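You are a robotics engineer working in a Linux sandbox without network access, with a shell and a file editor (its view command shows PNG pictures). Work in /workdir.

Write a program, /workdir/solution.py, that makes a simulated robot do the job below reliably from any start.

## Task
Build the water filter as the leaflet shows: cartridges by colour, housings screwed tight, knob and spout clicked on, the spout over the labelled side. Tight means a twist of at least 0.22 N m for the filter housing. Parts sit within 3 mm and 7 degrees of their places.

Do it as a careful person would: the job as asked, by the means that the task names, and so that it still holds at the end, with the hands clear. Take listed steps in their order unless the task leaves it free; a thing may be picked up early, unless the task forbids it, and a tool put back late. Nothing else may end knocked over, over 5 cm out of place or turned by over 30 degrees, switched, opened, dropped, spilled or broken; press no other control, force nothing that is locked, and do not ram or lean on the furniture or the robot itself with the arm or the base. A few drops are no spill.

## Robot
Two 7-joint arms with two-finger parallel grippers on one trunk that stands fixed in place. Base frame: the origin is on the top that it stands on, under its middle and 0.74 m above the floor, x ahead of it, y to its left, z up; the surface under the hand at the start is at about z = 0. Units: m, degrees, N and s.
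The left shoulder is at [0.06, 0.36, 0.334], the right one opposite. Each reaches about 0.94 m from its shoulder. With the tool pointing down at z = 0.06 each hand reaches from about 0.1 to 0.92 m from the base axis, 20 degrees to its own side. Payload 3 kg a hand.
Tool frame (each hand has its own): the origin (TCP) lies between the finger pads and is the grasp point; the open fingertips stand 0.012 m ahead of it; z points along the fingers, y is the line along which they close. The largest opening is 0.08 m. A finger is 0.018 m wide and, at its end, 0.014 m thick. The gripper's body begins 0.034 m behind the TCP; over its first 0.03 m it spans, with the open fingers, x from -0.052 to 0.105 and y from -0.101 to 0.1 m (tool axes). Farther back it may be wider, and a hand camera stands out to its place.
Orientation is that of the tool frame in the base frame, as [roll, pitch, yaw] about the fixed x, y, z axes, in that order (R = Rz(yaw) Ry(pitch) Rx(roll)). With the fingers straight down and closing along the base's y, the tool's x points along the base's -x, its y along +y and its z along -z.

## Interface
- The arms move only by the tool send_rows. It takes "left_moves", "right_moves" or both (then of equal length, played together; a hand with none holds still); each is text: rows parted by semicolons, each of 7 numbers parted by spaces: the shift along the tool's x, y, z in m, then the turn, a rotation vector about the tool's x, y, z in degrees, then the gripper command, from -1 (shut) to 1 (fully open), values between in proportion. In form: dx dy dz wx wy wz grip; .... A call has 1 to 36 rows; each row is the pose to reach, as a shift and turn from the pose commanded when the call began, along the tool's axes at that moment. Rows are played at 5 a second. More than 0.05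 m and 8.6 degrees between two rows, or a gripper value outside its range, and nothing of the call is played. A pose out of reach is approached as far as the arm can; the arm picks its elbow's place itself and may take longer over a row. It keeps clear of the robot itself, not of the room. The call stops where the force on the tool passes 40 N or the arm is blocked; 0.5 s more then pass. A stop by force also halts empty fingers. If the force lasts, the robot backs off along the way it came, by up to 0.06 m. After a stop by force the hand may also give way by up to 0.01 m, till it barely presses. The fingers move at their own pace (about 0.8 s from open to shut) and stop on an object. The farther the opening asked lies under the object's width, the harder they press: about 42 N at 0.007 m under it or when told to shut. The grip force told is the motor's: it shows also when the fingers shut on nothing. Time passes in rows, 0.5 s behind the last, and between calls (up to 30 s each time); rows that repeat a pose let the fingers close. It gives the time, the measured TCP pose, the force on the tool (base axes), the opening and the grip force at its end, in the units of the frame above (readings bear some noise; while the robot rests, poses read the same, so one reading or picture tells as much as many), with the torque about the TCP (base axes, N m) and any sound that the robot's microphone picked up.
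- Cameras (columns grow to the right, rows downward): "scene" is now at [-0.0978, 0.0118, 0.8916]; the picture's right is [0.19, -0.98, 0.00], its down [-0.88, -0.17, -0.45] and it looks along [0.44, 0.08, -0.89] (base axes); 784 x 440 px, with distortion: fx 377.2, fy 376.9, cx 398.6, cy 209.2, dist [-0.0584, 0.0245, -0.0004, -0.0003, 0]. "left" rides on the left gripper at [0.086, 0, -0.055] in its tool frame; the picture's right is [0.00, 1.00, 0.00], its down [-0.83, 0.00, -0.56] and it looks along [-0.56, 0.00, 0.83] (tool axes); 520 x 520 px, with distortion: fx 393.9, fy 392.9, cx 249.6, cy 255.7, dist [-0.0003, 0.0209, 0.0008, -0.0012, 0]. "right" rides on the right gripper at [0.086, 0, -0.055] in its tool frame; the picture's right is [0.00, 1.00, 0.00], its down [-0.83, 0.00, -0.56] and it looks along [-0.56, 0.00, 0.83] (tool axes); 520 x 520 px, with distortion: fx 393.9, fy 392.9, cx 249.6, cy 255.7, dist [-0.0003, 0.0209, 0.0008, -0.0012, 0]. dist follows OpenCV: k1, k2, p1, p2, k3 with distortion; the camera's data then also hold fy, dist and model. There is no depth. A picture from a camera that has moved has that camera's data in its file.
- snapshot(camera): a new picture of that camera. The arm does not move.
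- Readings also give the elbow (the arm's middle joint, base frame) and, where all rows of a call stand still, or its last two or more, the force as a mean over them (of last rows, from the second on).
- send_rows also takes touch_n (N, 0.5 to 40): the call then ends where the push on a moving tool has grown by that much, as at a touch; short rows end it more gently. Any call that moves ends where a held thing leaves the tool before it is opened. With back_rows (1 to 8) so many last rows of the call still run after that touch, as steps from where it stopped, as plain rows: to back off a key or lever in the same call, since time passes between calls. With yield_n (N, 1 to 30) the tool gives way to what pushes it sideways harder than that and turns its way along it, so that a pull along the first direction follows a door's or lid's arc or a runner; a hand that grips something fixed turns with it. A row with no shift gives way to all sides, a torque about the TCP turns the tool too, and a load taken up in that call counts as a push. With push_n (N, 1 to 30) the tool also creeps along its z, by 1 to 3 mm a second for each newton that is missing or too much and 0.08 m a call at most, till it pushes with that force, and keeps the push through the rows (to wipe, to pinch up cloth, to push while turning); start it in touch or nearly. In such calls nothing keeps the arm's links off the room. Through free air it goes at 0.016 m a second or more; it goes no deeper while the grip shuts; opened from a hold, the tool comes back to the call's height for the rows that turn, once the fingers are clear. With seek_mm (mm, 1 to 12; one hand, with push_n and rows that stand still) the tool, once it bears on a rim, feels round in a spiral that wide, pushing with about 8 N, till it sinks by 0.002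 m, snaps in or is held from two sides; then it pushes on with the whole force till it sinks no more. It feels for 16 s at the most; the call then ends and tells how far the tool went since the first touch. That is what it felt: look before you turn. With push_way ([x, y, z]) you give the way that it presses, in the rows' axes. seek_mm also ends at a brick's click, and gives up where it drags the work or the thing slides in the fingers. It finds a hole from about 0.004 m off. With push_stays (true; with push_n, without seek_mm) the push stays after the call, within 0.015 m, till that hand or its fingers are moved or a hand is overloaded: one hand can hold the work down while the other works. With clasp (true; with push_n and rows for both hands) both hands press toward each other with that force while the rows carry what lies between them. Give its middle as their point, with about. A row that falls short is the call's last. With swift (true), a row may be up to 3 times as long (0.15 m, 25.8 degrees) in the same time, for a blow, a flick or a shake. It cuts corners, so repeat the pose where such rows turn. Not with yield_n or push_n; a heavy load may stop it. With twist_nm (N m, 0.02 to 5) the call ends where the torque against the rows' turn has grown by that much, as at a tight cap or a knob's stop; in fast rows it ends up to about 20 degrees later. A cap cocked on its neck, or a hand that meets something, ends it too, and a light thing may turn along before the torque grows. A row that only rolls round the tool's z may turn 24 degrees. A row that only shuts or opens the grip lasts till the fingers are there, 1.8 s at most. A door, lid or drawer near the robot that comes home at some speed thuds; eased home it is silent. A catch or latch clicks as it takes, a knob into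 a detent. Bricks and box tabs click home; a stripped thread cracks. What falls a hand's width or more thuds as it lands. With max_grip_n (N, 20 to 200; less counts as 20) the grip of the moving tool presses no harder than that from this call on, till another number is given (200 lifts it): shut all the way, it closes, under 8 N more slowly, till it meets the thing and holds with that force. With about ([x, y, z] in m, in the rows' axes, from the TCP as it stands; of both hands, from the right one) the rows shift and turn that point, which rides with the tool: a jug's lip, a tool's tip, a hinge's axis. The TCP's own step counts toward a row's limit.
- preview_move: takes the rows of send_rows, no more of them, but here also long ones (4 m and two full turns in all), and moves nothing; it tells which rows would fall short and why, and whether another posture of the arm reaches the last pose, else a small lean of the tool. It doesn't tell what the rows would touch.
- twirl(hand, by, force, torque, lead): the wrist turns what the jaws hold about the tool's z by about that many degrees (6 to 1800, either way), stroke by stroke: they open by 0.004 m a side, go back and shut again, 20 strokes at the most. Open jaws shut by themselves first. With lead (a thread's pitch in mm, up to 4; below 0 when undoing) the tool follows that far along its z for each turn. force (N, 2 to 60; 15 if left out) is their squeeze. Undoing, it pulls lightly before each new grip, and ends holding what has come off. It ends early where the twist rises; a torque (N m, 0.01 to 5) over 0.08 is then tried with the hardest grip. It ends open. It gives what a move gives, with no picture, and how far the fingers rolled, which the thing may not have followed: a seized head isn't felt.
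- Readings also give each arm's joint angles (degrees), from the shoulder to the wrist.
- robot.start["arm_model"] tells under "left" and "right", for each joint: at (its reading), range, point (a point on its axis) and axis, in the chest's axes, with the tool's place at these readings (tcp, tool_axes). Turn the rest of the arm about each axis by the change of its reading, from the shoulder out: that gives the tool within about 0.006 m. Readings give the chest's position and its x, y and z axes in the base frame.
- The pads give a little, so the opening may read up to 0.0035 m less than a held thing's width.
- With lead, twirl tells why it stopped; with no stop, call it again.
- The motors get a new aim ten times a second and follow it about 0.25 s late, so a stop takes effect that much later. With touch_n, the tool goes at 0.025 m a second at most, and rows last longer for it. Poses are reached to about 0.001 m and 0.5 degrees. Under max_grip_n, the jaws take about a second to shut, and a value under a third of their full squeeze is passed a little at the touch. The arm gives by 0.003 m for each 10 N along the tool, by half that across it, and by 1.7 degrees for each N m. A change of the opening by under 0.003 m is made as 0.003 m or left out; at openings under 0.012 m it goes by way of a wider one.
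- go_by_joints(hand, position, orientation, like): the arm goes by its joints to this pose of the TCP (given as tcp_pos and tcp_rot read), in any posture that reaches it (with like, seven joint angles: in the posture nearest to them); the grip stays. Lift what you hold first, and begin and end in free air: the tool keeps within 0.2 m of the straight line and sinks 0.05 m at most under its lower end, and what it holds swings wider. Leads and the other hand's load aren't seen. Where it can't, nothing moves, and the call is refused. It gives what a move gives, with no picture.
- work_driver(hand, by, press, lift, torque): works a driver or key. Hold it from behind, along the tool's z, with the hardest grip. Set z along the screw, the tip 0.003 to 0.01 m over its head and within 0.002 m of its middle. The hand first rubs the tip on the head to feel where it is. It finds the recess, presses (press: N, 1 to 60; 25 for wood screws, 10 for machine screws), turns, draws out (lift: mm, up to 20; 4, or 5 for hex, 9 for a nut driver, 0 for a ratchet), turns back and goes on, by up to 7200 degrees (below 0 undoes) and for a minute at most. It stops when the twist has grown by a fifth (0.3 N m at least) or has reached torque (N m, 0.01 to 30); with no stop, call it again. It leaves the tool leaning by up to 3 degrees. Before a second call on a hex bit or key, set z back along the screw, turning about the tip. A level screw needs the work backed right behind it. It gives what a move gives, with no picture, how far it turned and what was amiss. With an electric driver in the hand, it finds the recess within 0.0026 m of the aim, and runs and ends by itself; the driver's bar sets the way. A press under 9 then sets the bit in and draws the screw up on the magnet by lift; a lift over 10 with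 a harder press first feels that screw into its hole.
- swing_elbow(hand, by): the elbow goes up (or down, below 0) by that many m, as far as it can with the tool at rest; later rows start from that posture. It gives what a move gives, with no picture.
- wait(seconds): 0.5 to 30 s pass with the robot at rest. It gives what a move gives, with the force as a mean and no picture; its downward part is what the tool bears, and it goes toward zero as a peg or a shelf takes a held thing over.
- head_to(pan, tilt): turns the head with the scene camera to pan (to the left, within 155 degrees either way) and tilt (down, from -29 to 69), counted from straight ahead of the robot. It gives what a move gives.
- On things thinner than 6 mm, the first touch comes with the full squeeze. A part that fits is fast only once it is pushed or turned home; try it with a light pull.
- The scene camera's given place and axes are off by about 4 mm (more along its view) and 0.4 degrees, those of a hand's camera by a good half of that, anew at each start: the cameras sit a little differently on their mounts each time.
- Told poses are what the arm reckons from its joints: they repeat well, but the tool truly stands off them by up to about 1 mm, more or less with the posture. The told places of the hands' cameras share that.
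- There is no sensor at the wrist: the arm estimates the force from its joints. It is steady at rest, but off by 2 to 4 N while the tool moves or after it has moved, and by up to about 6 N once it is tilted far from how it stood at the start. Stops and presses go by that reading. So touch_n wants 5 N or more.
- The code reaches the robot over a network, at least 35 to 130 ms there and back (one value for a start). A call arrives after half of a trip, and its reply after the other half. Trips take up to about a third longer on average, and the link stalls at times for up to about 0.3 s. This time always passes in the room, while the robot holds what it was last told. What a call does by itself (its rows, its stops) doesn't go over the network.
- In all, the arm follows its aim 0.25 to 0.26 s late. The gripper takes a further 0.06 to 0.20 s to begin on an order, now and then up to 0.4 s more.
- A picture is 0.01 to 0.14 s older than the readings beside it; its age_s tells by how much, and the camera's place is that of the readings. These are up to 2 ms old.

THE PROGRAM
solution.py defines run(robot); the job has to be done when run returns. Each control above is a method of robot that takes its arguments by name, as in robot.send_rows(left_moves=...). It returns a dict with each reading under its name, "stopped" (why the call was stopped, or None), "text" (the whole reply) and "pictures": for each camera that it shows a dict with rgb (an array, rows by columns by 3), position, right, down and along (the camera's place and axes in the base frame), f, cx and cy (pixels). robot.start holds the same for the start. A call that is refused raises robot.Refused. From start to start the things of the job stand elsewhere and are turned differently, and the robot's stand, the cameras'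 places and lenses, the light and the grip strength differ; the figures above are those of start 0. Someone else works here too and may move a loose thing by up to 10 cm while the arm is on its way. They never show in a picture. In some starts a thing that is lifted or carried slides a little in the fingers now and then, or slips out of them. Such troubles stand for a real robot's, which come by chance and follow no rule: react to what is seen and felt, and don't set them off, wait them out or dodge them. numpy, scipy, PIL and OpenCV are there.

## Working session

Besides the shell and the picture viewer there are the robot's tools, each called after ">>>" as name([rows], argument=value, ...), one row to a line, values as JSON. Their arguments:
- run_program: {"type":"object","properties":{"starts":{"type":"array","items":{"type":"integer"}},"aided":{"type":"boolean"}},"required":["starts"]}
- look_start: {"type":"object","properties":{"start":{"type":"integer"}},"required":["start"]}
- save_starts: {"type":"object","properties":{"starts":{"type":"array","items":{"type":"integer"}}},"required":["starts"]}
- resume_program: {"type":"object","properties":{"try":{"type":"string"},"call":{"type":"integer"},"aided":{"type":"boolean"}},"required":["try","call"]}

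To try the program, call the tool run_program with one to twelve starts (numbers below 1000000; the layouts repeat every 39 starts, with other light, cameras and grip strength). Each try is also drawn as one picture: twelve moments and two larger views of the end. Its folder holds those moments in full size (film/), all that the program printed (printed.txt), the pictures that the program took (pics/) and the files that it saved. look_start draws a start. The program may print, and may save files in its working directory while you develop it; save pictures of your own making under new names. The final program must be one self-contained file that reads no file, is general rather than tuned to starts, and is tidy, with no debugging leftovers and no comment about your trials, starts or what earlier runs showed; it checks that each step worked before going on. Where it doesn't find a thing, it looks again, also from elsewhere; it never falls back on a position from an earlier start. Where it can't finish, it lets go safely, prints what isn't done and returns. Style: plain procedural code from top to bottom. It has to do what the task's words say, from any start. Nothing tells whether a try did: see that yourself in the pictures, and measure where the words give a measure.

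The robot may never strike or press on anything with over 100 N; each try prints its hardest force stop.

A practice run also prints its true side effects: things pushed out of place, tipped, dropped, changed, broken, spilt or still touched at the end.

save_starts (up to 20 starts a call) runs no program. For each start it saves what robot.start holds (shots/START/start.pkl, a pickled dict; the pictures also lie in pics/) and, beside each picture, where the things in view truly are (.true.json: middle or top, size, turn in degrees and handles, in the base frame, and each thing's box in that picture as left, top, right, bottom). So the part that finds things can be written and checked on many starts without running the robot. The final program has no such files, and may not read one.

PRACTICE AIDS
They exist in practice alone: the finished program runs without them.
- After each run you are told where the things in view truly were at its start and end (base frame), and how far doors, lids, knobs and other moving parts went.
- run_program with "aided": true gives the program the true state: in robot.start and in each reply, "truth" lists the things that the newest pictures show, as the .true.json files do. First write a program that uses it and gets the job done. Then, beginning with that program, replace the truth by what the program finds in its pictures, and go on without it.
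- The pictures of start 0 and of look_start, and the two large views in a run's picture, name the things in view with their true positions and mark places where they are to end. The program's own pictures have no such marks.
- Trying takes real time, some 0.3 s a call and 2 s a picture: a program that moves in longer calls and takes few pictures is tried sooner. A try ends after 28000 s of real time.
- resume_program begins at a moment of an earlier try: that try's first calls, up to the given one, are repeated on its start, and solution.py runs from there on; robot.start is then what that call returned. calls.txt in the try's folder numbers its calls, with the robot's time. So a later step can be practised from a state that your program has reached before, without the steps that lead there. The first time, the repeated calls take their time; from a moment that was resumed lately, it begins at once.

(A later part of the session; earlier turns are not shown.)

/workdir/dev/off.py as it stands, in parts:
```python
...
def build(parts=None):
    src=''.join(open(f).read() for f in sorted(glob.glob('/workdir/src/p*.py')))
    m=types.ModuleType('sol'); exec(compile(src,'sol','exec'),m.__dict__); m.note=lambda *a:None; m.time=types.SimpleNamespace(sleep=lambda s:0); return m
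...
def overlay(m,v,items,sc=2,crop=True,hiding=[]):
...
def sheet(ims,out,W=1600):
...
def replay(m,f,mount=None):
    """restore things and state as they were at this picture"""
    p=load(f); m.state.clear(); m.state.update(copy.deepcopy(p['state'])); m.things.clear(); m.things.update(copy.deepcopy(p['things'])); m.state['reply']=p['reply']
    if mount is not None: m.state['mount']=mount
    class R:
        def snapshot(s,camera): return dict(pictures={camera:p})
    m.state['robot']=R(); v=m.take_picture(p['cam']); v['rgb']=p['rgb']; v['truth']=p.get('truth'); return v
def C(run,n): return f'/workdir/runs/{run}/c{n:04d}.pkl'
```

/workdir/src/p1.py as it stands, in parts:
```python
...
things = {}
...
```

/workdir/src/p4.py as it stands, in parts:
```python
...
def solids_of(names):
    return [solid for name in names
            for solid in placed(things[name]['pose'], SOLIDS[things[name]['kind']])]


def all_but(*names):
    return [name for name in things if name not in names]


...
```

```bash
cd /workdir/runs && for s in 40 41 42 46; do echo "== $s"; sed 's/  */ /g' 022_start$s/log.txt | grep -E "SITE|seat|fitted|over|PRINT|hold" | cut -c1-200 | tail -14; done
```

```text
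== 40
32 t78 SITE left ring 1 cost 0.58 lean 0 [0.478 0.2823 0.02 ] [ 12. -15. 1. 152. 0. 43. -47.] 0.0 0.0
43 t94 SITE left ring 1 cost 0.28 lean 0 [0.1909 0.0515 0.037 ] [ 74. -26. -4. 162. -3. 44. 42.] 0.0 0.0
45 t97 hold ring 1 0.93 0.93 err[0.2 -0.4 -0.6] yaw 149.6/-66.0 tilt 0.4/0 change [-0.5 -1.2 0.8 -0.4 -0.2 -0. ]
48 t101 hold ring 1 0.95 0.95 err[0.1 -0.3 -0.6] yaw 150.0/-66.0 tilt 0.5/0 change [ 0.2 -0.1 0.2 -0.2 -0.1 -0. ]
50 t103 over ring 1 true offset [0.9 -0.3 32.5] tilt 1 yaw -66.0
55 t108 fitted ring 1 true offset [-0.1 0.7 0.5] tilt 0 yaw -69.0
56 t108 seat ring 1 0.59 err[1.9 -3.5 4.0] yaw 60.9/-69.0 tilt 16.6/0
57 t110 SITE left ring 1 cost 0.24 lean 0 [0.1924 0.0486 0.037 ] [ 65. -29. 3. 164. 2. 45. 23.] 0.0 0.0
63 t118 seat ring 1 0.00 err[0.4 -2.4 -0.5] yaw 59.8/-69.0 tilt 0.0/0
63 t118 PRINT Trouble: the ring 1 does not lie in its seat
68 t124 PRINT Trouble: no hand can take the part
71 t124 PRINT Trouble: no hand can take the part
71 t124 PRINT Traceback (most recent call last):
== 41
62 t121 seat ring 1 0.96 err[0.3 0.1 -0.7] yaw 87.2/-173.0 tilt 20.0/20
63 t122 SITE right ring 1 cost 1.41 lean 0 [ 0.2705 -0.4134 0.037 ] [-124. 12. 118. 159. 158. -29. -93.] 0.0 0.0
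69 t129 seat ring 1 0.97 err[0.6 0.2 -0.8] yaw 87.2/-177.0 tilt 0.2/0
70 t132 SITE left ring 2 cost 0.71 lean 0 [0.3851 0.1217 0.02 ] [ 40. -15. -0. 152. -0. 43. 10.] 0.0 0.0
82 t153 SITE left ring 2 cost 0.44 lean 0 [ 0.2746 -0.3285 0.037 ] [ 70. 32. 4. 89. -3. 59. -63.] 0.0 0.0
85 t157 hold ring 2 0.95 0.95 err[1.4 0.1 -0.3] yaw 42.4/166.0 tilt 1.8/1 change [ 1.5 -0.8 1. -1.2 -1.2 -0. ]
88 t161 hold ring 2 0.95 0.95 err[1.1 -0.3 -0.5] yaw 42.4/165.0 tilt 0.4/0 change [-0. -0.1 -0.5 -0.1 -0.2 0. ]
90 t163 over ring 2 true offset [0.3 -1.1 32.5] tilt 1 yaw 165.0
95 t167 fitted ring 2 true offset [0.3 0.9 0.5] tilt 0 yaw 165.0
96 t167 seat ring 2 0.00 err[0.1 -1.7 -0.5] yaw 87.4/165.0 tilt 0.0/0
96 t167 PRINT Trouble: the ring 2 does not lie in its seat
102 t174 PRINT Trouble: no hand can take the part
105 t174 PRINT Trouble: no hand can take the part
105 t174 PRINT Traceback (most recent call last):
== 42
85 t157 over ring 2 true offset [1.1 0.8 32.5] tilt 0 yaw -7.0
90 t162 fitted ring 2 true offset [-0.9 -0.2 0.5] tilt 0 yaw -11.0
91 t162 seat ring 2 0.98 err[-1.5 -0.4 1.5] yaw -67.6/-11.0 tilt 0.9/0
92 t164 SITE left ring 3 cost 0.50 lean 0 [0.4679 0.2018 0.02 ] [ 24. -9. 0. 146. 0. 43. 10.] 0.0 0.0
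102 t178 SITE left ring 3 cost 0.23 lean 0 [0.2484 0.0155 0.037 ] [ 64. -18. 1. 155. 0. 43. -3.] 0.0 0.0
104 t180 hold ring 3 0.81 0.81 err[0.8 -2.6 -1.3] yaw 112.2/-137.0 tilt 2.2/5 change [-2.1 -0.7 0.6 -0.9 -2.2 0.1]
107 t184 hold ring 3 0.96 0.96 err[-1.2 0.2 -1.1] yaw 112.9/-137.0 tilt 3.1/3 change [ 3.9 -1. 0.3 -0.9 -3. -0.1]
109 t185 over ring 3 true offset [0.7 -1.6 32.5] tilt 1 yaw -137.0
114 t191 fitted ring 3 true offset [0.7 1.4 0.5] tilt 0 yaw -139.0
115 t191 seat ring 3 0.00 err[-1.8 -1.8 -0.5] yaw -67.6/-139.0 tilt 0.0/0
115 t191 PRINT Trouble: the ring 3 does not lie in its seat
120 t196 PRINT Trouble: no hand can take the part
123 t196 PRINT Trouble: no hand can take the part
123 t196 PRINT Traceback (most recent call last):
== 46
56 t112 over ring 1 true offset [1.0 0.7 32.5] tilt 1 yaw -76.0
61 t116 fitted ring 1 true offset [1.0 0.7 0.5] tilt 0 yaw -76.0
62 t116 seat ring 1 0.98 err[0.4 -1.5 0.0] yaw -101.5/-76.0 tilt 0.4/0
63 t119 SITE right ring 2 cost 0.53 lean 0 [0.3632 0.097 0.02 ] [ 57. 7. -4. 126. 1. 47. 8.] 0.0 0.0
74 t134 SITE right ring 2 cost 0.23 lean 0 [0.2181 0.0991 0.037 ] [ 65. -3. 3. 138. 0. 44. 4.] 0.0 0.0
76 t135 hold ring 2 0.96 0.96 err[-0.5 -0.7 -1.2] yaw -116.5/-76.0 tilt 0.3/0 change [ 0.3 -0.7 0.4 0.3 0.1 -0. ]
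79 t139 hold ring 2 0.94 0.94 err[0.0 -0.9 -0.5] yaw -116.5/-76.0 tilt 0.5/0 change [ 0.4 0.3 -0.2 0. -0.2 -0. ]
81 t140 over ring 2 true offset [0.0 1.0 32.5] tilt 0 yaw -76.0
86 t146 fitted ring 2 true offset [0.0 0.0 0.5] tilt 0 yaw -76.0
87 t146 seat ring 2 0.32 err[1.5 1.9 1.6] yaw -101.4/-76.0 tilt 9.1/0
87 t146 PRINT Trouble: the ring 2 does not lie in its seat
92 t151 PRINT Trouble: no hand can take the part
95 t151 PRINT Trouble: no hand can take the part
95 t151 PRINT Traceback (most recent call last):
```

```bash
cd /workdir && cat > dev/v1.py <<'E'
import sys; sys.path.insert(0,'/workdir/dev')
from off import *
m=build(); ims=[]
for run,n,name in [('022_start40',56,'ring 1'),('022_start40',63,'ring 1'),('022_start41',96,'ring 2'),('022_start42',115,'ring 3'),('022_start46',87,'ring 2'),('022_start41',62,'ring 1')]:
    v=replay(m,C(run,n)); ims.append(overlay(m,v,[('ring',m.things[name]['pose']),('base',m.things['base']['pose'])],sc=1,crop=False,hiding=m.solids_of(m.all_but(name,'base'))))
sheet(ims,'/workdir/dev/o.png',1560)
E
python3 dev/v1.py
```

```text
(no output)
```

View /workdir/dev/o.png

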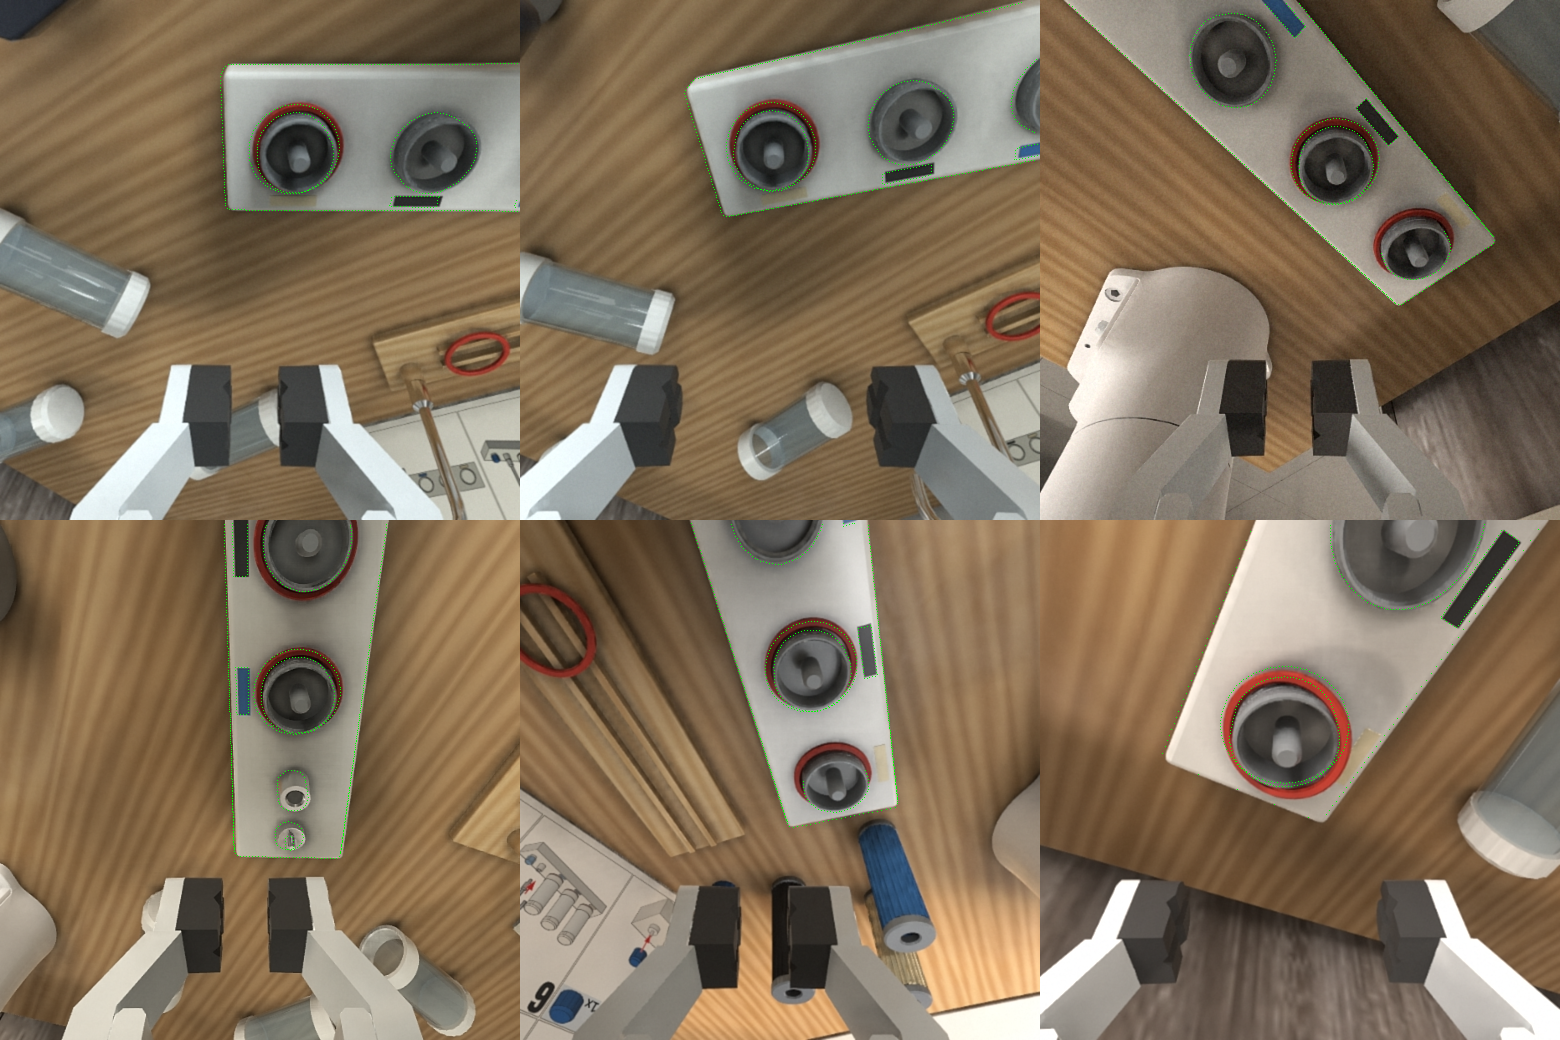

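```bash
cd /workdir/runs && for s in 44 47 48 49 51 52 53 54; do echo "== $s"; sed 's/  */ /g' 022_start$s/log.txt | grep -E "(seat|fitted|over) ring|push (left|right) 0.0|grip .* ring" | cut -c1-130 | awk '{$2="";print}'; done
```

```text
== 44
39  grip right ring 1 z 0.0332 F [-2.2, -1.8, 1.1] M [-0.04, -0.07, 0.05] gap 0.0049 20.9
48  over ring 1 true offset [0.5 0.0 33.5] tilt 1 yaw -53.0
53  fitted ring 1 true offset [0.5 -1.0 0.5] tilt 0 yaw -54.0
54  seat ring 1 0.98 err[-1.3 0.6 -0.2] yaw -83.0/-54.0 tilt 0.8/0
65  grip right ring 2 z 0.0327 F [-1.2, -1.0, 1.7] M [0.12, -0.13, 0.06] gap 0.0049 20.2
73  over ring 2 true offset [0.2 0.4 32.5] tilt 0 yaw -20.0
78  fitted ring 2 true offset [1.2 0.4 6.5] tilt 14 yaw -20.0
79  seat ring 2 0.94 err[-0.4 0.3 -0.2] yaw -82.2/-20.0 tilt 13.1/14
87  push left 0.0 z 0.0550 F [-2.8, 0.5, 0.9] M [-0.16, -0.11, -0.17] gap 0.049 0.1
89  seat ring 2 0.98 err[0.8 0.9 0.5] yaw -82.9/-21.0 tilt 0.5/0
99  grip left ring 3 z 0.0337 F [-1.9, -0.7, -0.7] M [0.07, -0.38, -0.04] gap 0.0053 20.3
107  over ring 3 true offset [0.8 -0.3 32.5] tilt 0 yaw -49.0
112  fitted ring 3 true offset [-0.2 -0.3 7.5] tilt 14 yaw -49.0
113  seat ring 3 0.97 err[0.0 1.3 0.4] yaw -83.8/-49.0 tilt 13.4/14
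118  push left 0.0 z 0.0554 F [-1.2, -0.6, -1.4] M [-0.04, -0.36, -0.14] gap 0.049 0.1
120  seat ring 3 0.97 err[1.2 1.0 0.9] yaw -83.1/-50.0 tilt 0.9/0
== 47
43  grip left ring 1 z 0.0334 F [-0.3, 0.5, -0.4] M [0.04, -0.14, 0.12] gap 0.0049 20.0
51  over ring 1 true offset [-0.7 -0.1 32.5] tilt 1 yaw 155.0
56  fitted ring 1 true offset [0.3 -0.1 0.5] tilt 0 yaw 153.0
57  seat ring 1 0.97 err[0.2 0.5 0.3] yaw 49.7/153.0 tilt 1.0/0
67  grip left ring 2 z 0.0325 F [-0.3, 0.6, -0.9] M [-0.13, -0.08, 0.12] gap 0.0052 19.5
75  over ring 2 true offset [0.4 -1.9 31.5] tilt 1 yaw -85.0
80  fitted ring 2 true offset [-0.6 -0.9 0.5] tilt 0 yaw -85.0
81  seat ring 2 0.97 err[-1.0 0.3 0.8] yaw 49.6/-85.0 tilt 0.8/0
91  grip left ring 3 z 0.0333 F [0.3, 0.1, 0.1] M [0.0, -0.05, 0.01] gap 0.0049 19.5
99  over ring 3 true offset [1.3 0.4 32.5] tilt 1 yaw 20.0
104  fitted ring 3 true offset [0.3 0.4 8.5] tilt 16 yaw 20.0
105  seat ring 3 0.95 err[-0.6 -1.4 -0.6] yaw 49.8/20.0 tilt 15.1/16
112  push right 0.0 z 0.0632 F [-0.5, 1.6, 1.4] M [-0.13, 0.01, -0.1] gap 0.049 0.2
114  seat ring 3 0.62 err[1.3 -2.6 -10.9] yaw 49.8/23.0 tilt 8.3/14
118  push right 0.0 z 0.0549 F [-0.4, 1.1, 0.3] M [0.12, 0.07, 0.18] gap 0.049 0.1
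120  seat ring 3 0.99 err[0.8 -1.1 0.6] yaw 49.6/23.0 tilt 0.9/0
== 48
43  grip left ring 1 z 0.0326 F [-0.6, 0.2, -1.6] M [0.03, -0.11, -0.14] gap 0.0051 17.8
51  over ring 1 true offset [-0.3 -0.8 32.5] tilt 0 yaw -163.0
56  fitted ring 1 true offset [-0.3 0.2 5.5] tilt 12 yaw -164.0
57  seat ring 1 0.95 err[0.2 0.2 0.6] yaw 118.5/-164.0 tilt 11.2/12
62  push left 0.0 z 0.0553 F [-0.4, 0.4, -0.2] M [0.04, 0.06, -0.05] gap 0.0493 0.1
64  seat ring 1 0.97 err[0.9 0.5 0.4] yaw 118.9/-164.0 tilt 0.9/0
74  grip left ring 2 z 0.0331 F [-0.5, 0.2, -0.3] M [0.0, 0.04, -0.11] gap 0.0051 18.8
82  over ring 2 true offset [-0.3 -1.3 31.5] tilt 1 yaw -88.0
87  fitted ring 2 true offset [-0.3 0.7 0.5] tilt 0 yaw -87.0
88  seat ring 2 0.97 err[0.6 0.5 0.1] yaw 119.0/-87.0 tilt 0.9/0
100  grip right ring 3 z 0.0340 F [1.0, 0.0, 0.9] M [0.01, 0.13, 0.1] gap 0.0051 18.3
108  over ring 3 true offset [-1.4 0.2 33.5] tilt 1 yaw -75.0
113  fitted ring 3 true offset [0.6 -0.8 0.5] tilt 0 yaw -75.0
114  seat ring 3 0.98 err[-0.2 0.1 -0.2] yaw 118.4/-75.0 tilt 0.3/0
== 49
43  grip right ring 1 z 0.0336 F [-0.2, -1.2, -1.2] M [0.02, 0.02, -0.01] gap 0.0048 22.3
51  over ring 1 true offset [-1.4 1.0 31.5] tilt 0 yaw -106.0
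56  fitted ring 1 true offset [0.6 0.0 0.5] tilt 0 yaw -111.0
57  seat ring 1 0.98 err[0.0 -0.9 0.6] yaw -91.5/-111.0 tilt 1.2/0
67  grip right ring 2 z 0.0335 F [-0.9, 0.1, -0.5] M [0.05, 0.0, 0.1] gap 0.0051 22.3
75  over ring 2 true offset [0.2 1.0 32.5] tilt 0 yaw -61.0
80  fitted ring 2 true offset [0.2 0.0 7.5] tilt 14 yaw -61.0
81  seat ring 2 0.52 err[0.2 -0.2 -7.8] yaw -91.4/-61.0 tilt 11.6/14
86  push right 0.0 z 0.0635 F [0.5, -0.5, -1.2] M [-0.03, 0.25, 0.19] gap 0.049 0.0
88  seat ring 2 0.40 err[1.4 0.4 -6.8] yaw -90.9/-61.0 tilt 7.5/13
93  push right 0.0 z 0.0628 F [0.0, -0.6, -1.1] M [-0.06, 0.15, 0.12] gap 0.049 0.1
95  seat ring 2 0.72 err[-0.1 0.4 -4.4] yaw -91.2/-61.0 tilt 11.6/13
100  push right 0.0 z 0.0552 F [0.0, 0.8, -0.5] M [-0.46, 0.31, 0.27] gap 0.049 0.1
102  seat ring 2 0.98 err[-0.5 -0.5 0.8] yaw -90.9/-64.0 tilt 0.6/0
112  grip right ring 3 z 0.0338 F [-0.4, -1.1, 0.0] M [0.11, -0.01, 0.12] gap 0.0051 21.6
120  over ring 3 true offset [0.5 1.0 32.5] tilt 1 yaw -92.0
125  fitted ring 3 true offset [-1.5 -1.0 0.5] tilt 0 yaw -92.0
126  seat ring 3 0.95 err[-0.5 -0.3 0.8] yaw -90.9/-92.0 tilt 1.0/0
== 51
43  grip right ring 1 z 0.0321 F [0.3, 0.6, 1.3] M [0.09, 0.0, 0.11] gap 0.005 21.0
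51  over ring 1 true offset [-1.9 1.0 32.5] tilt 0 yaw -87.0
56  fitted ring 1 true offset [0.1 0.0 0.5] tilt 0 yaw -86.0
57  seat ring 1 0.99 err[0.1 -0.5 1.0] yaw -89.5/-86.0 tilt 1.0/0
67  grip right ring 2 z 0.0329 F [2.4, -1.4, -0.4] M [0.26, 0.21, 0.07] gap 0.005 21.1
75  over ring 2 true offset [-0.3 0.0 32.5] tilt 0 yaw -70.0
80  fitted ring 2 true offset [0.7 1.0 0.5] tilt 0 yaw -70.0
81  seat ring 2 0.98 err[-0.1 -1.0 1.0] yaw -89.2/-70.0 tilt 0.5/0
91  grip right ring 3 z 0.0328 F [0.1, -0.2, 0.9] M [0.18, 0.08, 0.1] gap 0.005 21.3
99  over ring 3 true offset [-0.6 1.0 32.5] tilt 0 yaw -57.0
104  fitted ring 3 true offset [0.4 -0.0 0.5] tilt 0 yaw -58.0
105  seat ring 3 0.98 err[-0.1 -0.6 1.0] yaw -89.0/-58.0 tilt 0.3/0
== 52
45  grip right ring 1 z 0.0326 F [-0.5, -0.4, 0.7] M [-0.07, -0.12, 0.35] gap 0.0053 21.5
54  over ring 1 true offset [1.8 -0.0 30.5] tilt 1 yaw -100.0
59  fitted ring 1 true offset [1.8 -0.0 8.5] tilt 18 yaw -99.0
60  seat ring 1 0.96 err[-0.1 -0.1 -0.5] yaw -104.4/-99.0 tilt 16.9/18
65  push right 0.0 z 0.0701 F [0.5, 0.6, 1.3] M [-0.15, -0.16, 0.3] gap 0.049 0.1
67  seat ring 1 0.52 err[1.5 -1.5 -3.6] yaw -105.6/-100.0 tilt 4.4/16
79  grip left ring 2 z 0.0331 F [0.1, -0.3, 0.7] M [0.13, -0.06, 0.27] gap 0.0049 22.2
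87  over ring 2 true offset [0.4 -0.1 34.5] tilt 1 yaw 2.0
92  fitted ring 2 true offset [-0.6 -0.1 0.5] tilt 0 yaw 1.0
93  seat ring 2 0.96 err[-0.8 -1.3 0.1] yaw -105.7/1.0 tilt 0.9/0
103  grip left ring 3 z 0.0330 F [2.2, 0.1, 0.9] M [0.06, 0.12, 0.27] gap 0.0053 21.5
== 53
43  grip right ring 1 z 0.0333 F [-0.6, 0.6, 2.1] M [0.0, -0.08, -0.1] gap 0.0048 37.0
52  over ring 1 true offset [-0.9 1.2 32.5] tilt 1 yaw 62.0
57  fitted ring 1 true offset [0.1 -1.8 0.5] tilt 0 yaw 61.0
58  seat ring 1 0.99 err[-1.0 -0.3 0.7] yaw -46.4/61.0 tilt 1.4/0
69  grip right ring 2 z 0.0324 F [-1.0, -1.6, 2.1] M [0.47, 0.06, 0.13] gap 0.0048 19.0
88  grip right ring 3 z 0.0329 F [-1.2, -1.0, 1.9] M [0.24, -0.07, 0.03] gap 0.0048 19.2
== 54
43  grip left ring 1 z 0.0328 F [-1.1, 0.8, 3.6] M [-0.1, -0.1, 0.15] gap 0.0053 19.2
51  over ring 1 true offset [1.0 0.1 35.5] tilt 2 yaw 18.0
56  fitted ring 1 true offset [-0.0 -0.9 0.5] tilt 0 yaw 18.0
57  seat ring 1 0.97 err[3.0 -0.9 1.1] yaw -104.1/18.0 tilt 1.4/0
68  grip left ring 2 z 0.0331 F [-3.7, 0.3, 2.1] M [-0.03, -0.35, 0.28] gap 0.0053 16.9
87  grip left ring 3 z 0.0336 F [-0.6, 0.6, 2.3] M [0.04, 0.05, 0.34] gap 0.0053 17.1
95  over ring 3 true offset [0.7 0.5 34.5] tilt 1 yaw -11.0
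100  fitted ring 3 true offset [0.7 -0.5 0.5] tilt 0 yaw -10.0
101  seat ring 3 0.97 err[1.9 -1.2 1.1] yaw -104.3/-10.0 tilt 0.9/0
```

```bash
cd /workdir/runs && for s in 53 54; do echo "== $s"; sed 's/  */ /g' 022_start$s/log.txt | awk '$1>=58' | cut -c1-190 | head -75 | grep -vE "fit (housing|.* cartridge|knob|leaflet|base)"; done
```

```text
== 53
58 t111 seat ring 1 0.99 err[-1.0 -0.3 0.7] yaw -46.4/61.0 tilt 1.4/0
59 t113 SITE right ring 2 cost 0.72 lean 0 [0.4866 0.0199 0.02 ] [ 44. 10. 0. 122. -0. 48. -194.] 0.0 0.0
62 t120 fit ring 2 | 0.94 err[-0.1 0.6 -0.5] yaw -1.6/-91.0 tilt 0.0/0
65 t123 fit ring 2 | 0.92 err[0.6 1.2 -0.5] yaw -1.6/-91.0 tilt 0.0/0
67 t127 down [-0.1 0.2 3.2] z 0.0362 F [-0.5, -1.1, 2.6] M [0.29, -0.12, 0.01] gap 0.0152 0.1
69 t129 grip right ring 2 z 0.0324 F [-1.0, -1.6, 2.1] M [0.47, 0.06, 0.13] gap 0.0048 19.0
70 t129 >> send_rows ['stopped in row 4 (right hand): the held thing left the tool; the commanded pose is now the measured one']
70 t130 PRINT Trouble: the ring 2 left the fingers
77 t141 fit board | 0.61 ?
77 t141 fit ring 2 | 0.72 err[-2.5 -2.0 -0.5] yaw -1.6/-89.0 tilt 0.0/0
77 t141 fit ring 3 | 0.77 err[-2.6 -3.4 -0.5] yaw -1.6/-91.0 tilt 0.0/0
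77 t141 fit spout | 0.52 err[-2.1 -2.0 -1.8] yaw -91.2/-1.0 tilt 3.0/3
77 t141 survey []
78 t146 SITE right ring 3 cost 0.94 lean 0 [0.4874 0.1066 0.02 ] [ 48. 17. -1. 113. 0. 51. 78.] 0.0 0.0
81 t151 fit ring 3 | 0.95 err[-0.5 1.1 -0.5] yaw -1.6/-91.0 tilt 0.0/0
84 t154 fit ring 3 | 0.95 err[-1.1 1.5 -0.5] yaw -1.6/-91.0 tilt 0.0/0
86 t158 down [-0.3 -0.1 3.0] z 0.0360 F [0.1, -0.9, 3.1] M [0.31, -0.07, 0.06] gap 0.014 0.0
88 t161 grip right ring 3 z 0.0329 F [-1.2, -1.0, 1.9] M [0.24, -0.07, 0.03] gap 0.0048 19.2
89 t161 >> send_rows ['stopped in row 4 (right hand): the held thing left the tool; the commanded pose is now the measured one']
89 t162 PRINT Trouble: the ring 3 left the fingers
96 t169 fit board | 0.59 ?
96 t169 fit ring 2 | 0.67 err[-2.6 -1.6 -0.5] yaw -1.6/-89.0 tilt 0.0/0
96 t169 fit ring 3 | 0.79 err[-2.5 -3.4 -0.5] yaw -1.6/-88.0 tilt 0.0/0
96 t169 fit spout | 0.52 err[-2.4 -1.3 -1.8] yaw -91.5/-1.0 tilt 3.0/3
96 t169 survey []
96 t169 PRINT Trouble: no hand can take the part
96 t169 PRINT Traceback (most recent call last):
 File "solution.py", line 1559, in run
 try: _run(Spy(robot))
 ~~~~^^^^^^^^^^^^
 File "solution.py", line 1487, in run
 persist(install, ['ring 1', 'ring 2', 'ring 3'], shift(x, 0, 0.037))
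 ~~~~~~~^^^^^^^^^^^^^^^^^^^^^^^^^^^^^^^^^^^^^^^^^^^^^^^^^^^^^^^^^^^^^
 File "solution.py", line 1467, in persist
 raise Trouble('it keeps failing')
<run_path>.Trouble: it keeps failing
== 54
58 t112 SITE left ring 2 cost 0.64 lean 0 [0.4727 0.0938 0.02 ] [ 32. -5. 2. 142. 0. 44. -71.] 0.0 0.0
61 t117 fit ring 2 | 0.86 err[1.4 -0.6 -0.5] yaw -0.0/-87.0 tilt 0.0/0
64 t120 fit ring 2 | 0.90 err[0.3 -0.3 -0.5] yaw -0.0/-87.0 tilt 0.0/0
66 t124 down [0.2 0.7 3.2] z 0.0362 F [-1.1, 0.3, 2.3] M [0.1, 0.07, 0.38] gap 0.0152 0.1
68 t127 grip left ring 2 z 0.0331 F [-3.7, 0.3, 2.1] M [-0.03, -0.35, 0.28] gap 0.0053 16.9
69 t127 >> send_rows ['stopped in row 7 (left hand): the held thing left the tool; the commanded pose is now the measured one']
69 t129 PRINT Trouble: the ring 2 left the fingers
76 t136 fit board | 0.48 ?
76 t136 fit ring 2 | 0.87 err[0.7 2.1 -0.5] yaw -0.0/-88.0 tilt 0.0/0
76 t136 fit ring 3 | 0.91 err[0.5 1.7 -0.5] yaw -0.5/-87.0 tilt 0.0/0
76 t136 fit spout | 0.52 err[-0.2 2.0 -1.8] yaw -87.0/3.0 tilt 3.0/3
76 t136 survey []
77 t141 SITE left ring 3 cost 0.81 lean 0 [0.4685 0.1797 0.02 ] [ 27. -11. -0. 148. -0. 43. -34.] 0.0 0.0
80 t145 fit ring 3 | 0.88 err[1.7 -1.1 -0.5] yaw -0.5/-87.0 tilt 0.0/0
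83 t149 fit ring 3 | 0.88 err[0.9 -1.4 -0.5] yaw -0.5/-87.0 tilt 0.0/0
85 t153 down [0.4 0.2 3.0] z 0.0360 F [-1.6, 0.8, 1.6] M [0.06, -0.05, 0.25] gap 0.0139 0.1
87 t155 grip left ring 3 z 0.0336 F [-0.6, 0.6, 2.3] M [0.04, 0.05, 0.34] gap 0.0053 17.1
88 t158 SITE left ring 3 cost 0.42 lean 0 [0.3119 0.185 0.037 ] [ 37. -31. 1. 166. 1. 45. 53.] 0.0 0.0
90 t161 hold ring 3 0.81 0.74 err[3.1 -0.4 -1.8] yaw -164.6/-11.0 tilt 1.7/0 change [-2.5 -1.8 2.9 -1.7 -0.4 0.1]
93 t165 hold ring 3 0.92 0.93 err[2.8 -1.6 -1.2] yaw -164.0/-11.0 tilt 0.5/2 change [ 1.5 -0.7 -0.8 0.3 0.3 0. ]
95 t166 over ring 3 true offset [0.7 0.5 34.5] tilt 1 yaw -11.0
100 t171 fitted ring 3 true offset [0.7 -0.5 0.5] tilt 0 yaw -10.0
101 t171 seat ring 3 0.97 err[1.9 -1.2 1.1] yaw -104.3/-10.0 tilt 0.9/0
101 t171 PRINT Trouble: no hand can take the part
106 t176 fit board | 0.47 ?
106 t176 fit ring 2 | 0.86 err[0.9 1.7 -0.5] yaw -0.0/-88.0 tilt 0.0/0
106 t176 fit spout | 0.55 err[-0.0 0.6 -1.8] yaw -87.1/3.0 tilt 3.0/3
106 t176 survey []
106 t176 PRINT Trouble: no hand can take the part
109 t176 fit board | 0.48 ?
109 t176 fit ring 2 | 0.86 err[0.9 1.7 -0.5] yaw -0.0/-88.0 tilt 0.0/0
109 t176 fit spout | 0.56 err[-0.0 0.5 -1.8] yaw -86.9/3.0 tilt 3.0/3
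109 t176 survey []
109 t176 PRINT Trouble: no hand can take the part
109 t176 PRINT Traceback (most recent call last):
 File "solution.py", line 1559, in run
 try: _run(Spy(robot))
 ~~~~^^^^^^^^^^^^
 File "solution.py", line 1487, in run
 persist(install, ['ring 1', 'ring 2', 'ring 3'], shift(x, 0, 0.037))
 ~~~~~~~^^^^^^^^^^^^^^^^^^^^^^^^^^^^^^^^^^^^^^^^^^^^^^^^^^^^^^^^^^^^^
 File "solution.py", line 1467, in persist
 raise Trouble('it keeps failing')
<run_path>.Trouble: it keeps failing
```

```bash
cd /workdir/runs && sed 's/  */ /g' 022_start52/log.txt | awk '$1>=93' | cut -c1-220 | grep -vE "fit (housing|.* cartridge|knob|leaflet)" | head -40; ls 022_start52 | head -20; sed -n 95,112p 022_start52/calls.txt | cut -c1-200
```

```text
93 t158 seat ring 2 0.96 err[-0.8 -1.3 0.1] yaw -105.7/1.0 tilt 0.9/0
94 t160 SITE left ring 3 cost 0.60 lean 0 [0.4354 0.0134 0.02 ] [ 44. -2. -0. 138. -0. 44. -62.] 0.0 0.0
96 t163 fit ring 3 | 0.91 err[-1.1 0.1 -0.5] yaw -1.1/-87.0 tilt 0.0/0
99 t167 fit ring 3 | 0.93 err[-1.0 0.1 -0.5] yaw -1.1/-87.0 tilt 0.0/0
101 t171 down [0.4 -0.6 3.2] z 0.0362 F [1.6, 0.5, 1.0] M [0.0, 0.07, 0.38] gap 0.015 0.1
103 t173 grip left ring 3 z 0.0330 F [2.2, 0.1, 0.9] M [0.06, 0.12, 0.27] gap 0.0053 21.5
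104 t176 SITE left ring 3 cost 0.24 lean 0 [0.1838 0.0108 0.037 ] [ 70. -26. 3. 162. 2. 44. -65.] 0.0 0.0
106 t178 hold ring 3 0.95 0.95 err[-0.8 0.1 -0.8] yaw 44.1/-115.0 tilt 1.0/1 change [ 0.1 -0.4 1.3 -0.4 0.7 0. ]
106 t178 fit base | 0.80 err[-0.9 -0.2 -32.0] yaw -105.7/-106.0 tilt 0.0/0
108 t179 >> send_rows ['stopped in row 9 (left hand): the held thing left the tool; the commanded pose is now the measured one']
108 t181 PRINT Trouble: the ring 3 left the fingers
115 t190 fit base | 0.59 err[-1.9 -0.7 -32.0] yaw -106.8/-106.0 tilt 0.0/0
115 t190 fit board | 0.60 ?
115 t190 fit ring 3 | 0.14 err[10.9 11.8 164.4] yaw 44.6/178.0 tilt 0.4/25
115 t190 fit spout | 0.52 err[-3.0 1.2 -1.8] yaw -86.2/3.0 tilt 3.0/3
115 t190 find ring 3 0.12
118 t198 fit base | 0.63 err[-1.3 -2.0 -32.0] yaw -106.0/-106.0 tilt 0.0/0
118 t198 fit board | 0.65 ?
118 t198 fit spout | 0.49 err[-0.9 7.0 -1.8] yaw -85.8/3.0 tilt 3.0/3
118 t198 find ring 3 0.12
121 t208 fit base | 0.53 err[-1.7 -1.6 -32.0] yaw -106.2/-106.0 tilt 0.0/0
121 t208 fit board | 0.60 ?
121 t208 fit spout | 0.46 err[-1.2 5.0 -1.8] yaw -86.2/3.0 tilt 3.0/3
121 t208 find ring 3 0.12
124 t220 fit base | 0.53 err[-1.7 -1.6 -32.0] yaw -106.2/-106.0 tilt 0.0/0
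124 t220 fit board | 0.60 ?
124 t220 fit spout | 0.45 err[-1.2 4.1 -1.8] yaw -86.7/3.0 tilt 3.0/3
124 t220 find ring 3 0.12
127 t234 fit base | 0.53 err[-1.7 -1.6 -32.0] yaw -106.2/-106.0 tilt 0.0/0
127 t234 fit board | 0.60 ?
127 t234 fit spout | 0.46 err[-1.3 2.4 -1.8] yaw -87.2/3.0 tilt 3.0/3
127 t234 find ring 3 0.12
127 t234 survey ['ring 3']
127 t234 PRINT Trouble: no hand can take the part
132 t245 fit base | 0.59 err[-0.3 -2.4 -32.0] yaw -105.7/-106.0 tilt 0.0/0
132 t245 fit board | 0.59 ?
132 t245 fit spout | 0.58 err[-2.9 1.1 -1.8] yaw -86.4/3.0 tilt 3.0/3
132 t245 find ring 3 0.12
135 t253 fit base | 0.61 err[-1.3 -2.2 -32.0] yaw -106.1/-106.0 tilt 0.0/0
135 t253 fit board | 0.63 ?
c0006.pkl
c0007.pkl
c0008.pkl
c0011.pkl
c0013.pkl
c0015.pkl
c0017.pkl
c0021.pkl
c0023.pkl
c0026.pkl
c0029.pkl
c0032.pkl
c0033.pkl
c0034.pkl
c0038.pkl
c0041.pkl
c0049.pkl
c0052.pkl
c0054.pkl
c0059.pkl
95 163.4 s go_by_joints
96 163.6 s snapshot
97 164.5 s send_rows
98 167.0 s send_rows
99 167.3 s snapshot
100 168.2 s send_rows
101 170.7 s send_rows
102 171.4 s send_rows
103 173.3 s send_rows
104 175.8 s send_rows
105 177.5 s go_by_joints
106 177.8 s snapshot
107 178.8 s send_rows
108 181.0 s send_rows
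109 182.0 s send_rows
110 184.1 s send_rows
111 186.8 s go_by_joints
112 189.5 s go_by_joints
```

```bash
cd /workdir/runs && sed 's/  */ /g' 022_start44/log.txt | awk '$1>=120' | grep -E "SITE|PRINT|>>|hold|peek|survey|grip|fitted|touch" | cut -c1-210 | head -90
```

```text
121 t198 SITE left beige cartridge cost 0.35 lean -59 [0.1727 0.2649 0. ] [ 55. -29. -12. 154. -3. 115. -177.] 0.0 0.0
123 t201 PRINT Trouble: the beige cartridge is not where it was
128 t209 survey []
129 t216 SITE left beige cartridge cost 0.41 lean 45 [0.1729 0.2651 0. ] [ 37. -42. -2. 159. 3. 108. 6.] 0.0 0.0
139 t230 grip left beige cartridge z 0.1001 F [0.4, -1.8, 0.8] M [0.15, -0.27, -0.04] gap 0.036 38.9
140 t232 SITE left beige cartridge cost 0.52 lean 45 [0.5 0.26 0. ] [ 5. -24. -2. 158. -75. 3. -103.] 0.0 0.0
142 t237 hold beige cartridge 0.62 0.62 err[1.4 0.2 -0.5] yaw -0.1/88.0 tilt 0.4/1 change [-0.1 -0.2 1.1 0. -0.3 0. ]
145 t241 >> send_rows ["stopped in row 6 (left hand): the force on the tool changed by as much as was asked; the commanded pose now lies on the row's line, as far along as the tool got"]
146 t243 peek ([0.498, 0.26, 0.056], 0) [0.4992 0.2598 0.1002] z 0.1002 F [-3.3, 1.3, 1.0] M [-0.21, -0.25, -0.19] gap 0.036 38.9 [ 18. 10. -5. 147. -158. 23. -10.]
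148 t245 peek ([0.498, 0.26, 0.056], 0) [0.4992 0.2598 0.1002] z 0.1002 F [-3.2, 1.3, 0.3] M [-0.18, -0.21, -0.18] gap 0.0528 0.0 [ 18. 10. -5. 147. -158. 24. -10.]
150 t248 peek ([0.498, 0.26, 0.056], 0) [0.4995 0.2588 0.3145] z 0.3145 F [-4.0, 0.2, 0.2] M [-0.18, -0.16, -0.18] gap 0.0528 0.0 [ 3. -24. 0. 158. -75. 2. -102.]
151 t249 SITE right beige cartridge cost 0.92 lean 0 [0.5 0.26 0. ] [ 54. 44. 1. 55. -1. 80. -110.] 0.0 0.0
162 t268 grip right beige cartridge z 0.0977 F [-2.6, -1.7, 0.5] M [0.01, -0.18, -0.12] gap 0.0347 39.3
163 t271 SITE right beige cartridge cost 0.42 lean 0 [0.1534 0.0862 0.037 ] [ 74. -14. 4. 138. 1. 57. -20.] 0.0 0.0
166 t277 hold beige cartridge 0.67 0.67 err[-1.1 0.8 -1.0] yaw -83.1/20.0 tilt 0.6/1 change [-0.4 0.9 1.8 0.1 -0.8 -0. ]
169 t281 hold beige cartridge 0.67 0.67 err[-1.5 0.7 -1.6] yaw -82.9/20.0 tilt 0.1/0 change [ 0.1 -0.8 0.3 -0.1 0.1 -0.1]
172 t282 >> send_rows ["stopped in row 10 (right hand): the force on the tool changed by as much as was asked; the commanded pose now lies on the row's line, as far along as the tool got"]
172 t286 touch right -1.0 z 0.1351 F [-1.5, -0.1, 3.0] M [0.07, -0.19, -0.11] gap 0.0347 39.5
175 t289 fitted beige cartridge true offset [-0.1 1.1 0.0] tilt 0 yaw 21.0
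176 t290 SITE left black cartridge cost 0.52 lean 0 [0.4009 0.3247 0. ] [ 7. -36. -1. 156. -1. 60. -114.] 0.0 0.0
187 t308 grip left black cartridge z 0.0964 F [-1.2, -0.6, 0.7] M [0.02, -0.23, -0.1] gap 0.0347 39.0
188 t310 SITE left black cartridge cost 0.25 lean 0 [0.1648 0.0044 0.037 ] [ 75. -30. -1. 152. -1. 59. -54.] 0.0 0.0
190 t313 hold black cartridge 0.76 0.76 err[0.2 0.5 -0.5] yaw 51.9/-85.0 tilt 0.4/0 change [-0.1 0.3 0.7 0.1 -0.2 0.1]
193 t317 hold black cartridge 0.71 0.71 err[0.6 0.7 -0.8] yaw 51.9/-84.0 tilt 0.5/1 change [-0.5 -0.3 -0.5 0.1 0. 0.1]
196 t319 >> send_rows ["stopped in row 10 (left hand): the force on the tool changed by as much as was asked; the commanded pose now lies on the row's line, as far along as the tool got"]
196 t322 touch left -0.7 z 0.1335 F [-1.8, 1.1, 2.0] M [-0.19, -0.34, -0.17] gap 0.0347 39.3
199 t325 fitted black cartridge true offset [-0.9 0.4 0.0] tilt 0 yaw -84.0
200 t327 SITE left blue cartridge cost 0.66 lean 0 [0.332 0.2031 0. ] [ 77. -57. -43. 157. -36. 75. -58.] 0.0 0.0
209 t339 grip left blue cartridge z 0.0970 F [-2.0, -2.3, -0.9] M [0.09, -0.42, -0.06] gap 0.0353 38.7
210 t342 SITE left blue cartridge cost 0.24 lean 0 [ 0.1759 -0.0807 0.037 ] [ 77. -14. -2. 138. -1. 57. -37.] 0.0 0.0
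212 t344 hold blue cartridge 0.75 0.75 err[0.2 1.0 -1.1] yaw 66.8/-32.0 tilt 0.4/1 change [ 0.2 0.4 3. -0.1 0.2 0. ]
215 t348 hold blue cartridge 0.72 0.72 err[0.2 1.3 -1.4] yaw 66.7/-32.0 tilt 0.3/0 change [ 0. -0.2 -0.4 0. -0.1 0.1]
218 t349 >> send_rows ["stopped in row 10 (left hand): the force on the tool changed by as much as was asked; the commanded pose now lies on the row's line, as far along as the tool got"]
218 t352 touch left -0.8 z 0.1359 F [-1.7, -0.8, 1.3] M [0.17, 0.09, 0.0] gap 0.0353 39.1
221 t356 fitted blue cartridge true offset [-0.2 -0.3 0.0] tilt 0 yaw -31.0
222 t360 SITE right housing 1 cost 0.70 lean 90 [ 0.393 -0.2905 0.0285] [-32. -42. 34. 166. 27. 54. -97.] 0.0 0.0
233 t377 grip right housing 1 z 0.0286 F [-0.1, -0.5, 1.2] M [-0.03, -0.05, -0.11] gap 0.0528 38.9
234 t380 SITE right housing 1 cost 0.43 lean 90 [ 0.5 -0.37 0. ] [-16. -10. -10. 159. 106. 79. 29.] 0.0 0.0
236 t386 hold housing 1 0.69 0.69 err[1.3 0.6 -0.1] yaw 44.9/-135.0 tilt 0.6/0 change [ 0.4 0.2 0.9 -0.1 -0.6 0.1]
239 t391 >> send_rows ["stopped in row 6 (right hand): the force on the tool changed by as much as was asked; the commanded pose now lies on the row's line, as far along as the tool got"]
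240 t393 peek ([0.5, -0.371, 0.065], 0) [ 0.4999 -0.3703 0.0791] z 0.0791 F [-1.7, -0.8, 4.3] M [-0.24, 0.46, -0.37] gap 0.0528 38.8 [-18. 35. -9. 146. 110. 95. 2.]
242 t394 peek ([0.499, -0.371, 0.065], 0) [ 0.4989 -0.3704 0.0793] z 0.0793 F [-1.3, -0.9, 4.0] M [-0.34, 0.44, -0.31] gap 0.0711 0.1 [-18. 35. -10. 146. 110. 96. 2.]
244 t397 peek ([0.499, -0.371, 0.065], 0) [ 0.4987 -0.3711 0.2943] z 0.2943 F [-3.6, -1.1, 3.4] M [-0.26, 0.46, -0.74] gap 0.0711 0.0 [-16. -10. -10. 160. 106. 80. 29.]
245 t398 SITE right housing 1 cost 0.56 lean 0 [ 0.5 -0.37 0. ] [ -3. -19. 2. 138. 1. 60. -47.] 0.0 0.0
254 t412 grip right housing 1 z 0.1193 F [-2.0, -1.4, 1.6] M [0.0, -0.15, -0.07] gap 0.0556 38.7
255 t415 SITE right housing 1 cost 0.32 lean 0 [0.1556 0.0881 0.042 ] [ 78. -15. -0. 135. -0. 60. -34.] 0.0 0.0
258 t420 hold housing 1 0.64 0.64 err[-1.4 -0.1 -1.3] yaw -68.1/-68.0 tilt 0.1/0 change [-0.1 0.3 1.2 -0. -0.1 -0.1]
261 t425 hold housing 1 0.64 0.64 err[-0.7 0.4 -0.8] yaw -67.6/-67.0 tilt 0.4/0 change [ 0. 0.1 -0.5 0. 0. -0.1]
264 t426 >> send_rows ["stopped in row 8 (right hand): the force on the tool changed by as much as was asked; the commanded pose now lies on the row's line, as far along as the tool got"]
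264 t429 touch right -0.5 z 0.1702 F [-1.1, -3.0, 4.3] M [0.08, -0.07, -0.01] gap 0.0556 38.8
267 t432 fitted housing 1 true offset [1.0 0.1 9.0] tilt 0 yaw -67.0
268 t434 SITE right housing 1 cost 0.64 lean 0 [0.154 0.089 0.042] [ 77. -10. 1. 141. 0. 49. -34.] 150.0 135.0
294 t476 >> send_rows ['stopped in row 27 (right hand): the torque grew by the amount asked; the commanded pose is now the measured one']
302 t493 SITE left housing 2 cost 0.54 lean 90 [ 0.248 -0.3272 0.0285] [ 88. 29. -19. 92. 11. 60. -55.] 0.0 0.0
314 t512 grip left housing 2 z 0.0279 F [-1.0, -0.5, 0.8] M [0.09, -0.09, 0.0] gap 0.0532 38.5
315 t512 >> send_rows ['stopped in row 6 (left hand): the held thing left the tool; the commanded pose is now the measured one']
315 t514 PRINT Trouble: the housing 2 left the fingers
322 t523 survey []
323 t532 SITE left housing 2 cost 0.81 lean 90 [ 0.2088 -0.3629 0.0285] [ 74. 28. -0. 92. 0. 60. -50.] 0.0 0.0
334 t550 grip left housing 2 z 0.0289 F [-1.1, -0.8, -0.5] M [0.05, -0.19, -0.1] gap 0.0528 38.7
335 t552 SITE left housing 2 cost 0.47 lean 90 [0.5 0.26 0. ] [-21. 14. 7. 128. 65. 106. 35.] 0.0 0.0
339 t559 hold housing 2 0.71 0.71 err[-0.3 0.6 0.1] yaw -105.2/60.0 tilt 0.3/0 change [-1.8 -0.1 1.2 0.1 0.2 0. ]
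342 t564 >> send_rows ["stopped in row 6 (left hand): the force on the tool changed by as much as was asked; the commanded pose now lies on the row's line, as far along as the tool got"]
343 t566 peek ([0.5, 0.26, 0.065], 0) [0.5005 0.2618 0.0818] z 0.0818 F [-0.7, 0.5, 0.1] M [-0.16, -0.43, -0.19] gap 0.0528 37.6 [-19. 44. 6. 117. 60. 95. 18.]
345 t567 peek ([0.5, 0.26, 0.065], 0) [0.5005 0.2618 0.0817] z 0.0817 F [-0.8, 0.2, -0.2] M [-0.13, -0.45, -0.2] gap 0.0707 0.1 [-19. 44. 6. 117. 60. 95. 18.]
347 t570 peek ([0.5, 0.26, 0.065], 0) [0.501 0.2615 0.2947] z 0.2947 F [-0.9, -1.7, -2.4] M [-0.38, -0.31, -0.2] gap 0.0707 0.0 [-21. 15. 7. 127. 65. 106. 35.]
348 t571 SITE left housing 2 cost 0.70 lean 0 [0.5 0.26 0. ] [ 12. -17. 1. 136. 0. 60. -2.] 0.0 0.0
357 t584 grip left housing 2 z 0.1192 F [-0.5, -0.6, 0.3] M [0.11, -0.27, 0.01] gap 0.0549 38.9
358 t587 SITE left housing 2 cost 0.36 lean 0 [0.1635 0.0022 0.042 ] [ 69. -31. 5. 149. 3. 62. 33.] 0.0 0.0
360 t590 hold housing 2 0.76 0.75 err[0.3 0.4 -1.1] yaw 141.7/37.0 tilt 0.3/0 change [-1. 0.9 1.2 -0.1 0.2 -0. ]
363 t594 hold housing 2 0.78 0.78 err[-0.1 0.6 -0.7] yaw 142.2/37.0 tilt 0.3/0 change [ 0.6 -0.3 0.2 0. 0.1 0. ]
366 t596 >> send_rows ["stopped in row 7 (left hand): the force on the tool changed by as much as was asked; the commanded pose now lies on the row's line, as far along as the tool got"]
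366 t598 touch left -1.2 z 0.1702 F [-0.9, -0.6, 1.5] M [0.1, -0.29, -0.01] gap 0.0549 38.9
369 t602 fitted housing 2 true offset [0.0 -0.6 9.0] tilt 0 yaw 37.0
370 t603 SITE left housing 2 cost 0.60 lean 0 [0.1657 0.0042 0.042 ] [ 69. -26. 4. 156. 3. 50. -27.] 135.0 165.0
395 t646 >> send_rows ['stopped in row 26 (left hand): the torque grew by the amount asked; the commanded pose is now the measured one']
403 t664 SITE left housing 3 cost 0.95 lean -90 [ 0.2736 -0.4009 0.0285] [ 72. 60. 12. 38. -11. 82. -79.] 0.0 0.0
409 t672 >> send_rows ['left hand out of reach, approached as far as the arm can: row 3 (row 3: the arm would meet the other arm; short by 0.015 m and 0.0 degrees)']
410 t675 >> send_rows ['left hand out of reach, approached as far as the arm can: row 1 (row 1: the arm would meet the other arm; short by 0.015 m and 0.0 degrees)']
411 t676 >> send_rows ['left hand out of reach, approached as far as the arm can: row 1 (row 1: the arm would meet the other arm; short by 0.015 m and 0.0 degrees)']
411 t676 PRINT Trouble: the hand fell short of its goal
418 t684 survey []
419 t689 SITE left housing 3 cost 1.01 lean -90 [ 0.2736 -0.4009 0.0285] [ 72. 60. 12. 38. -11. 82. -79.] 0.0 0.0
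425 t696 >> send_rows ['the left forearm leant on something, up to 39 N', 'stopped in row 2 (right hand): the arm was blocked (upper arm on the other arm); the commanded pose is now the measured one']
425 t698 PRINT Trouble: the hand met something on its way
426 t698 >> send_rows ['the left forearm leant on something, up to 7 N']
432 t705 survey []
433 t709 SITE left housing 3 cost 1.09 lean -90 [ 0.2737 -0.401 0.0285] [ 72. 60. 12. 38. -11. 82. -79.] 0.0 0.0
439 t718 >> send_rows ['left hand out of reach, approached as far as the arm can: row 3 (row 3: the arm would meet the other arm; short by 0.015 m and 0.0 degrees)']
440 t721 >> send_rows ['left hand out of reach, approached as far as the arm can: row 1 (row 1: the arm would meet the other arm; short by 0.015 m and 0.0 degrees)']
```

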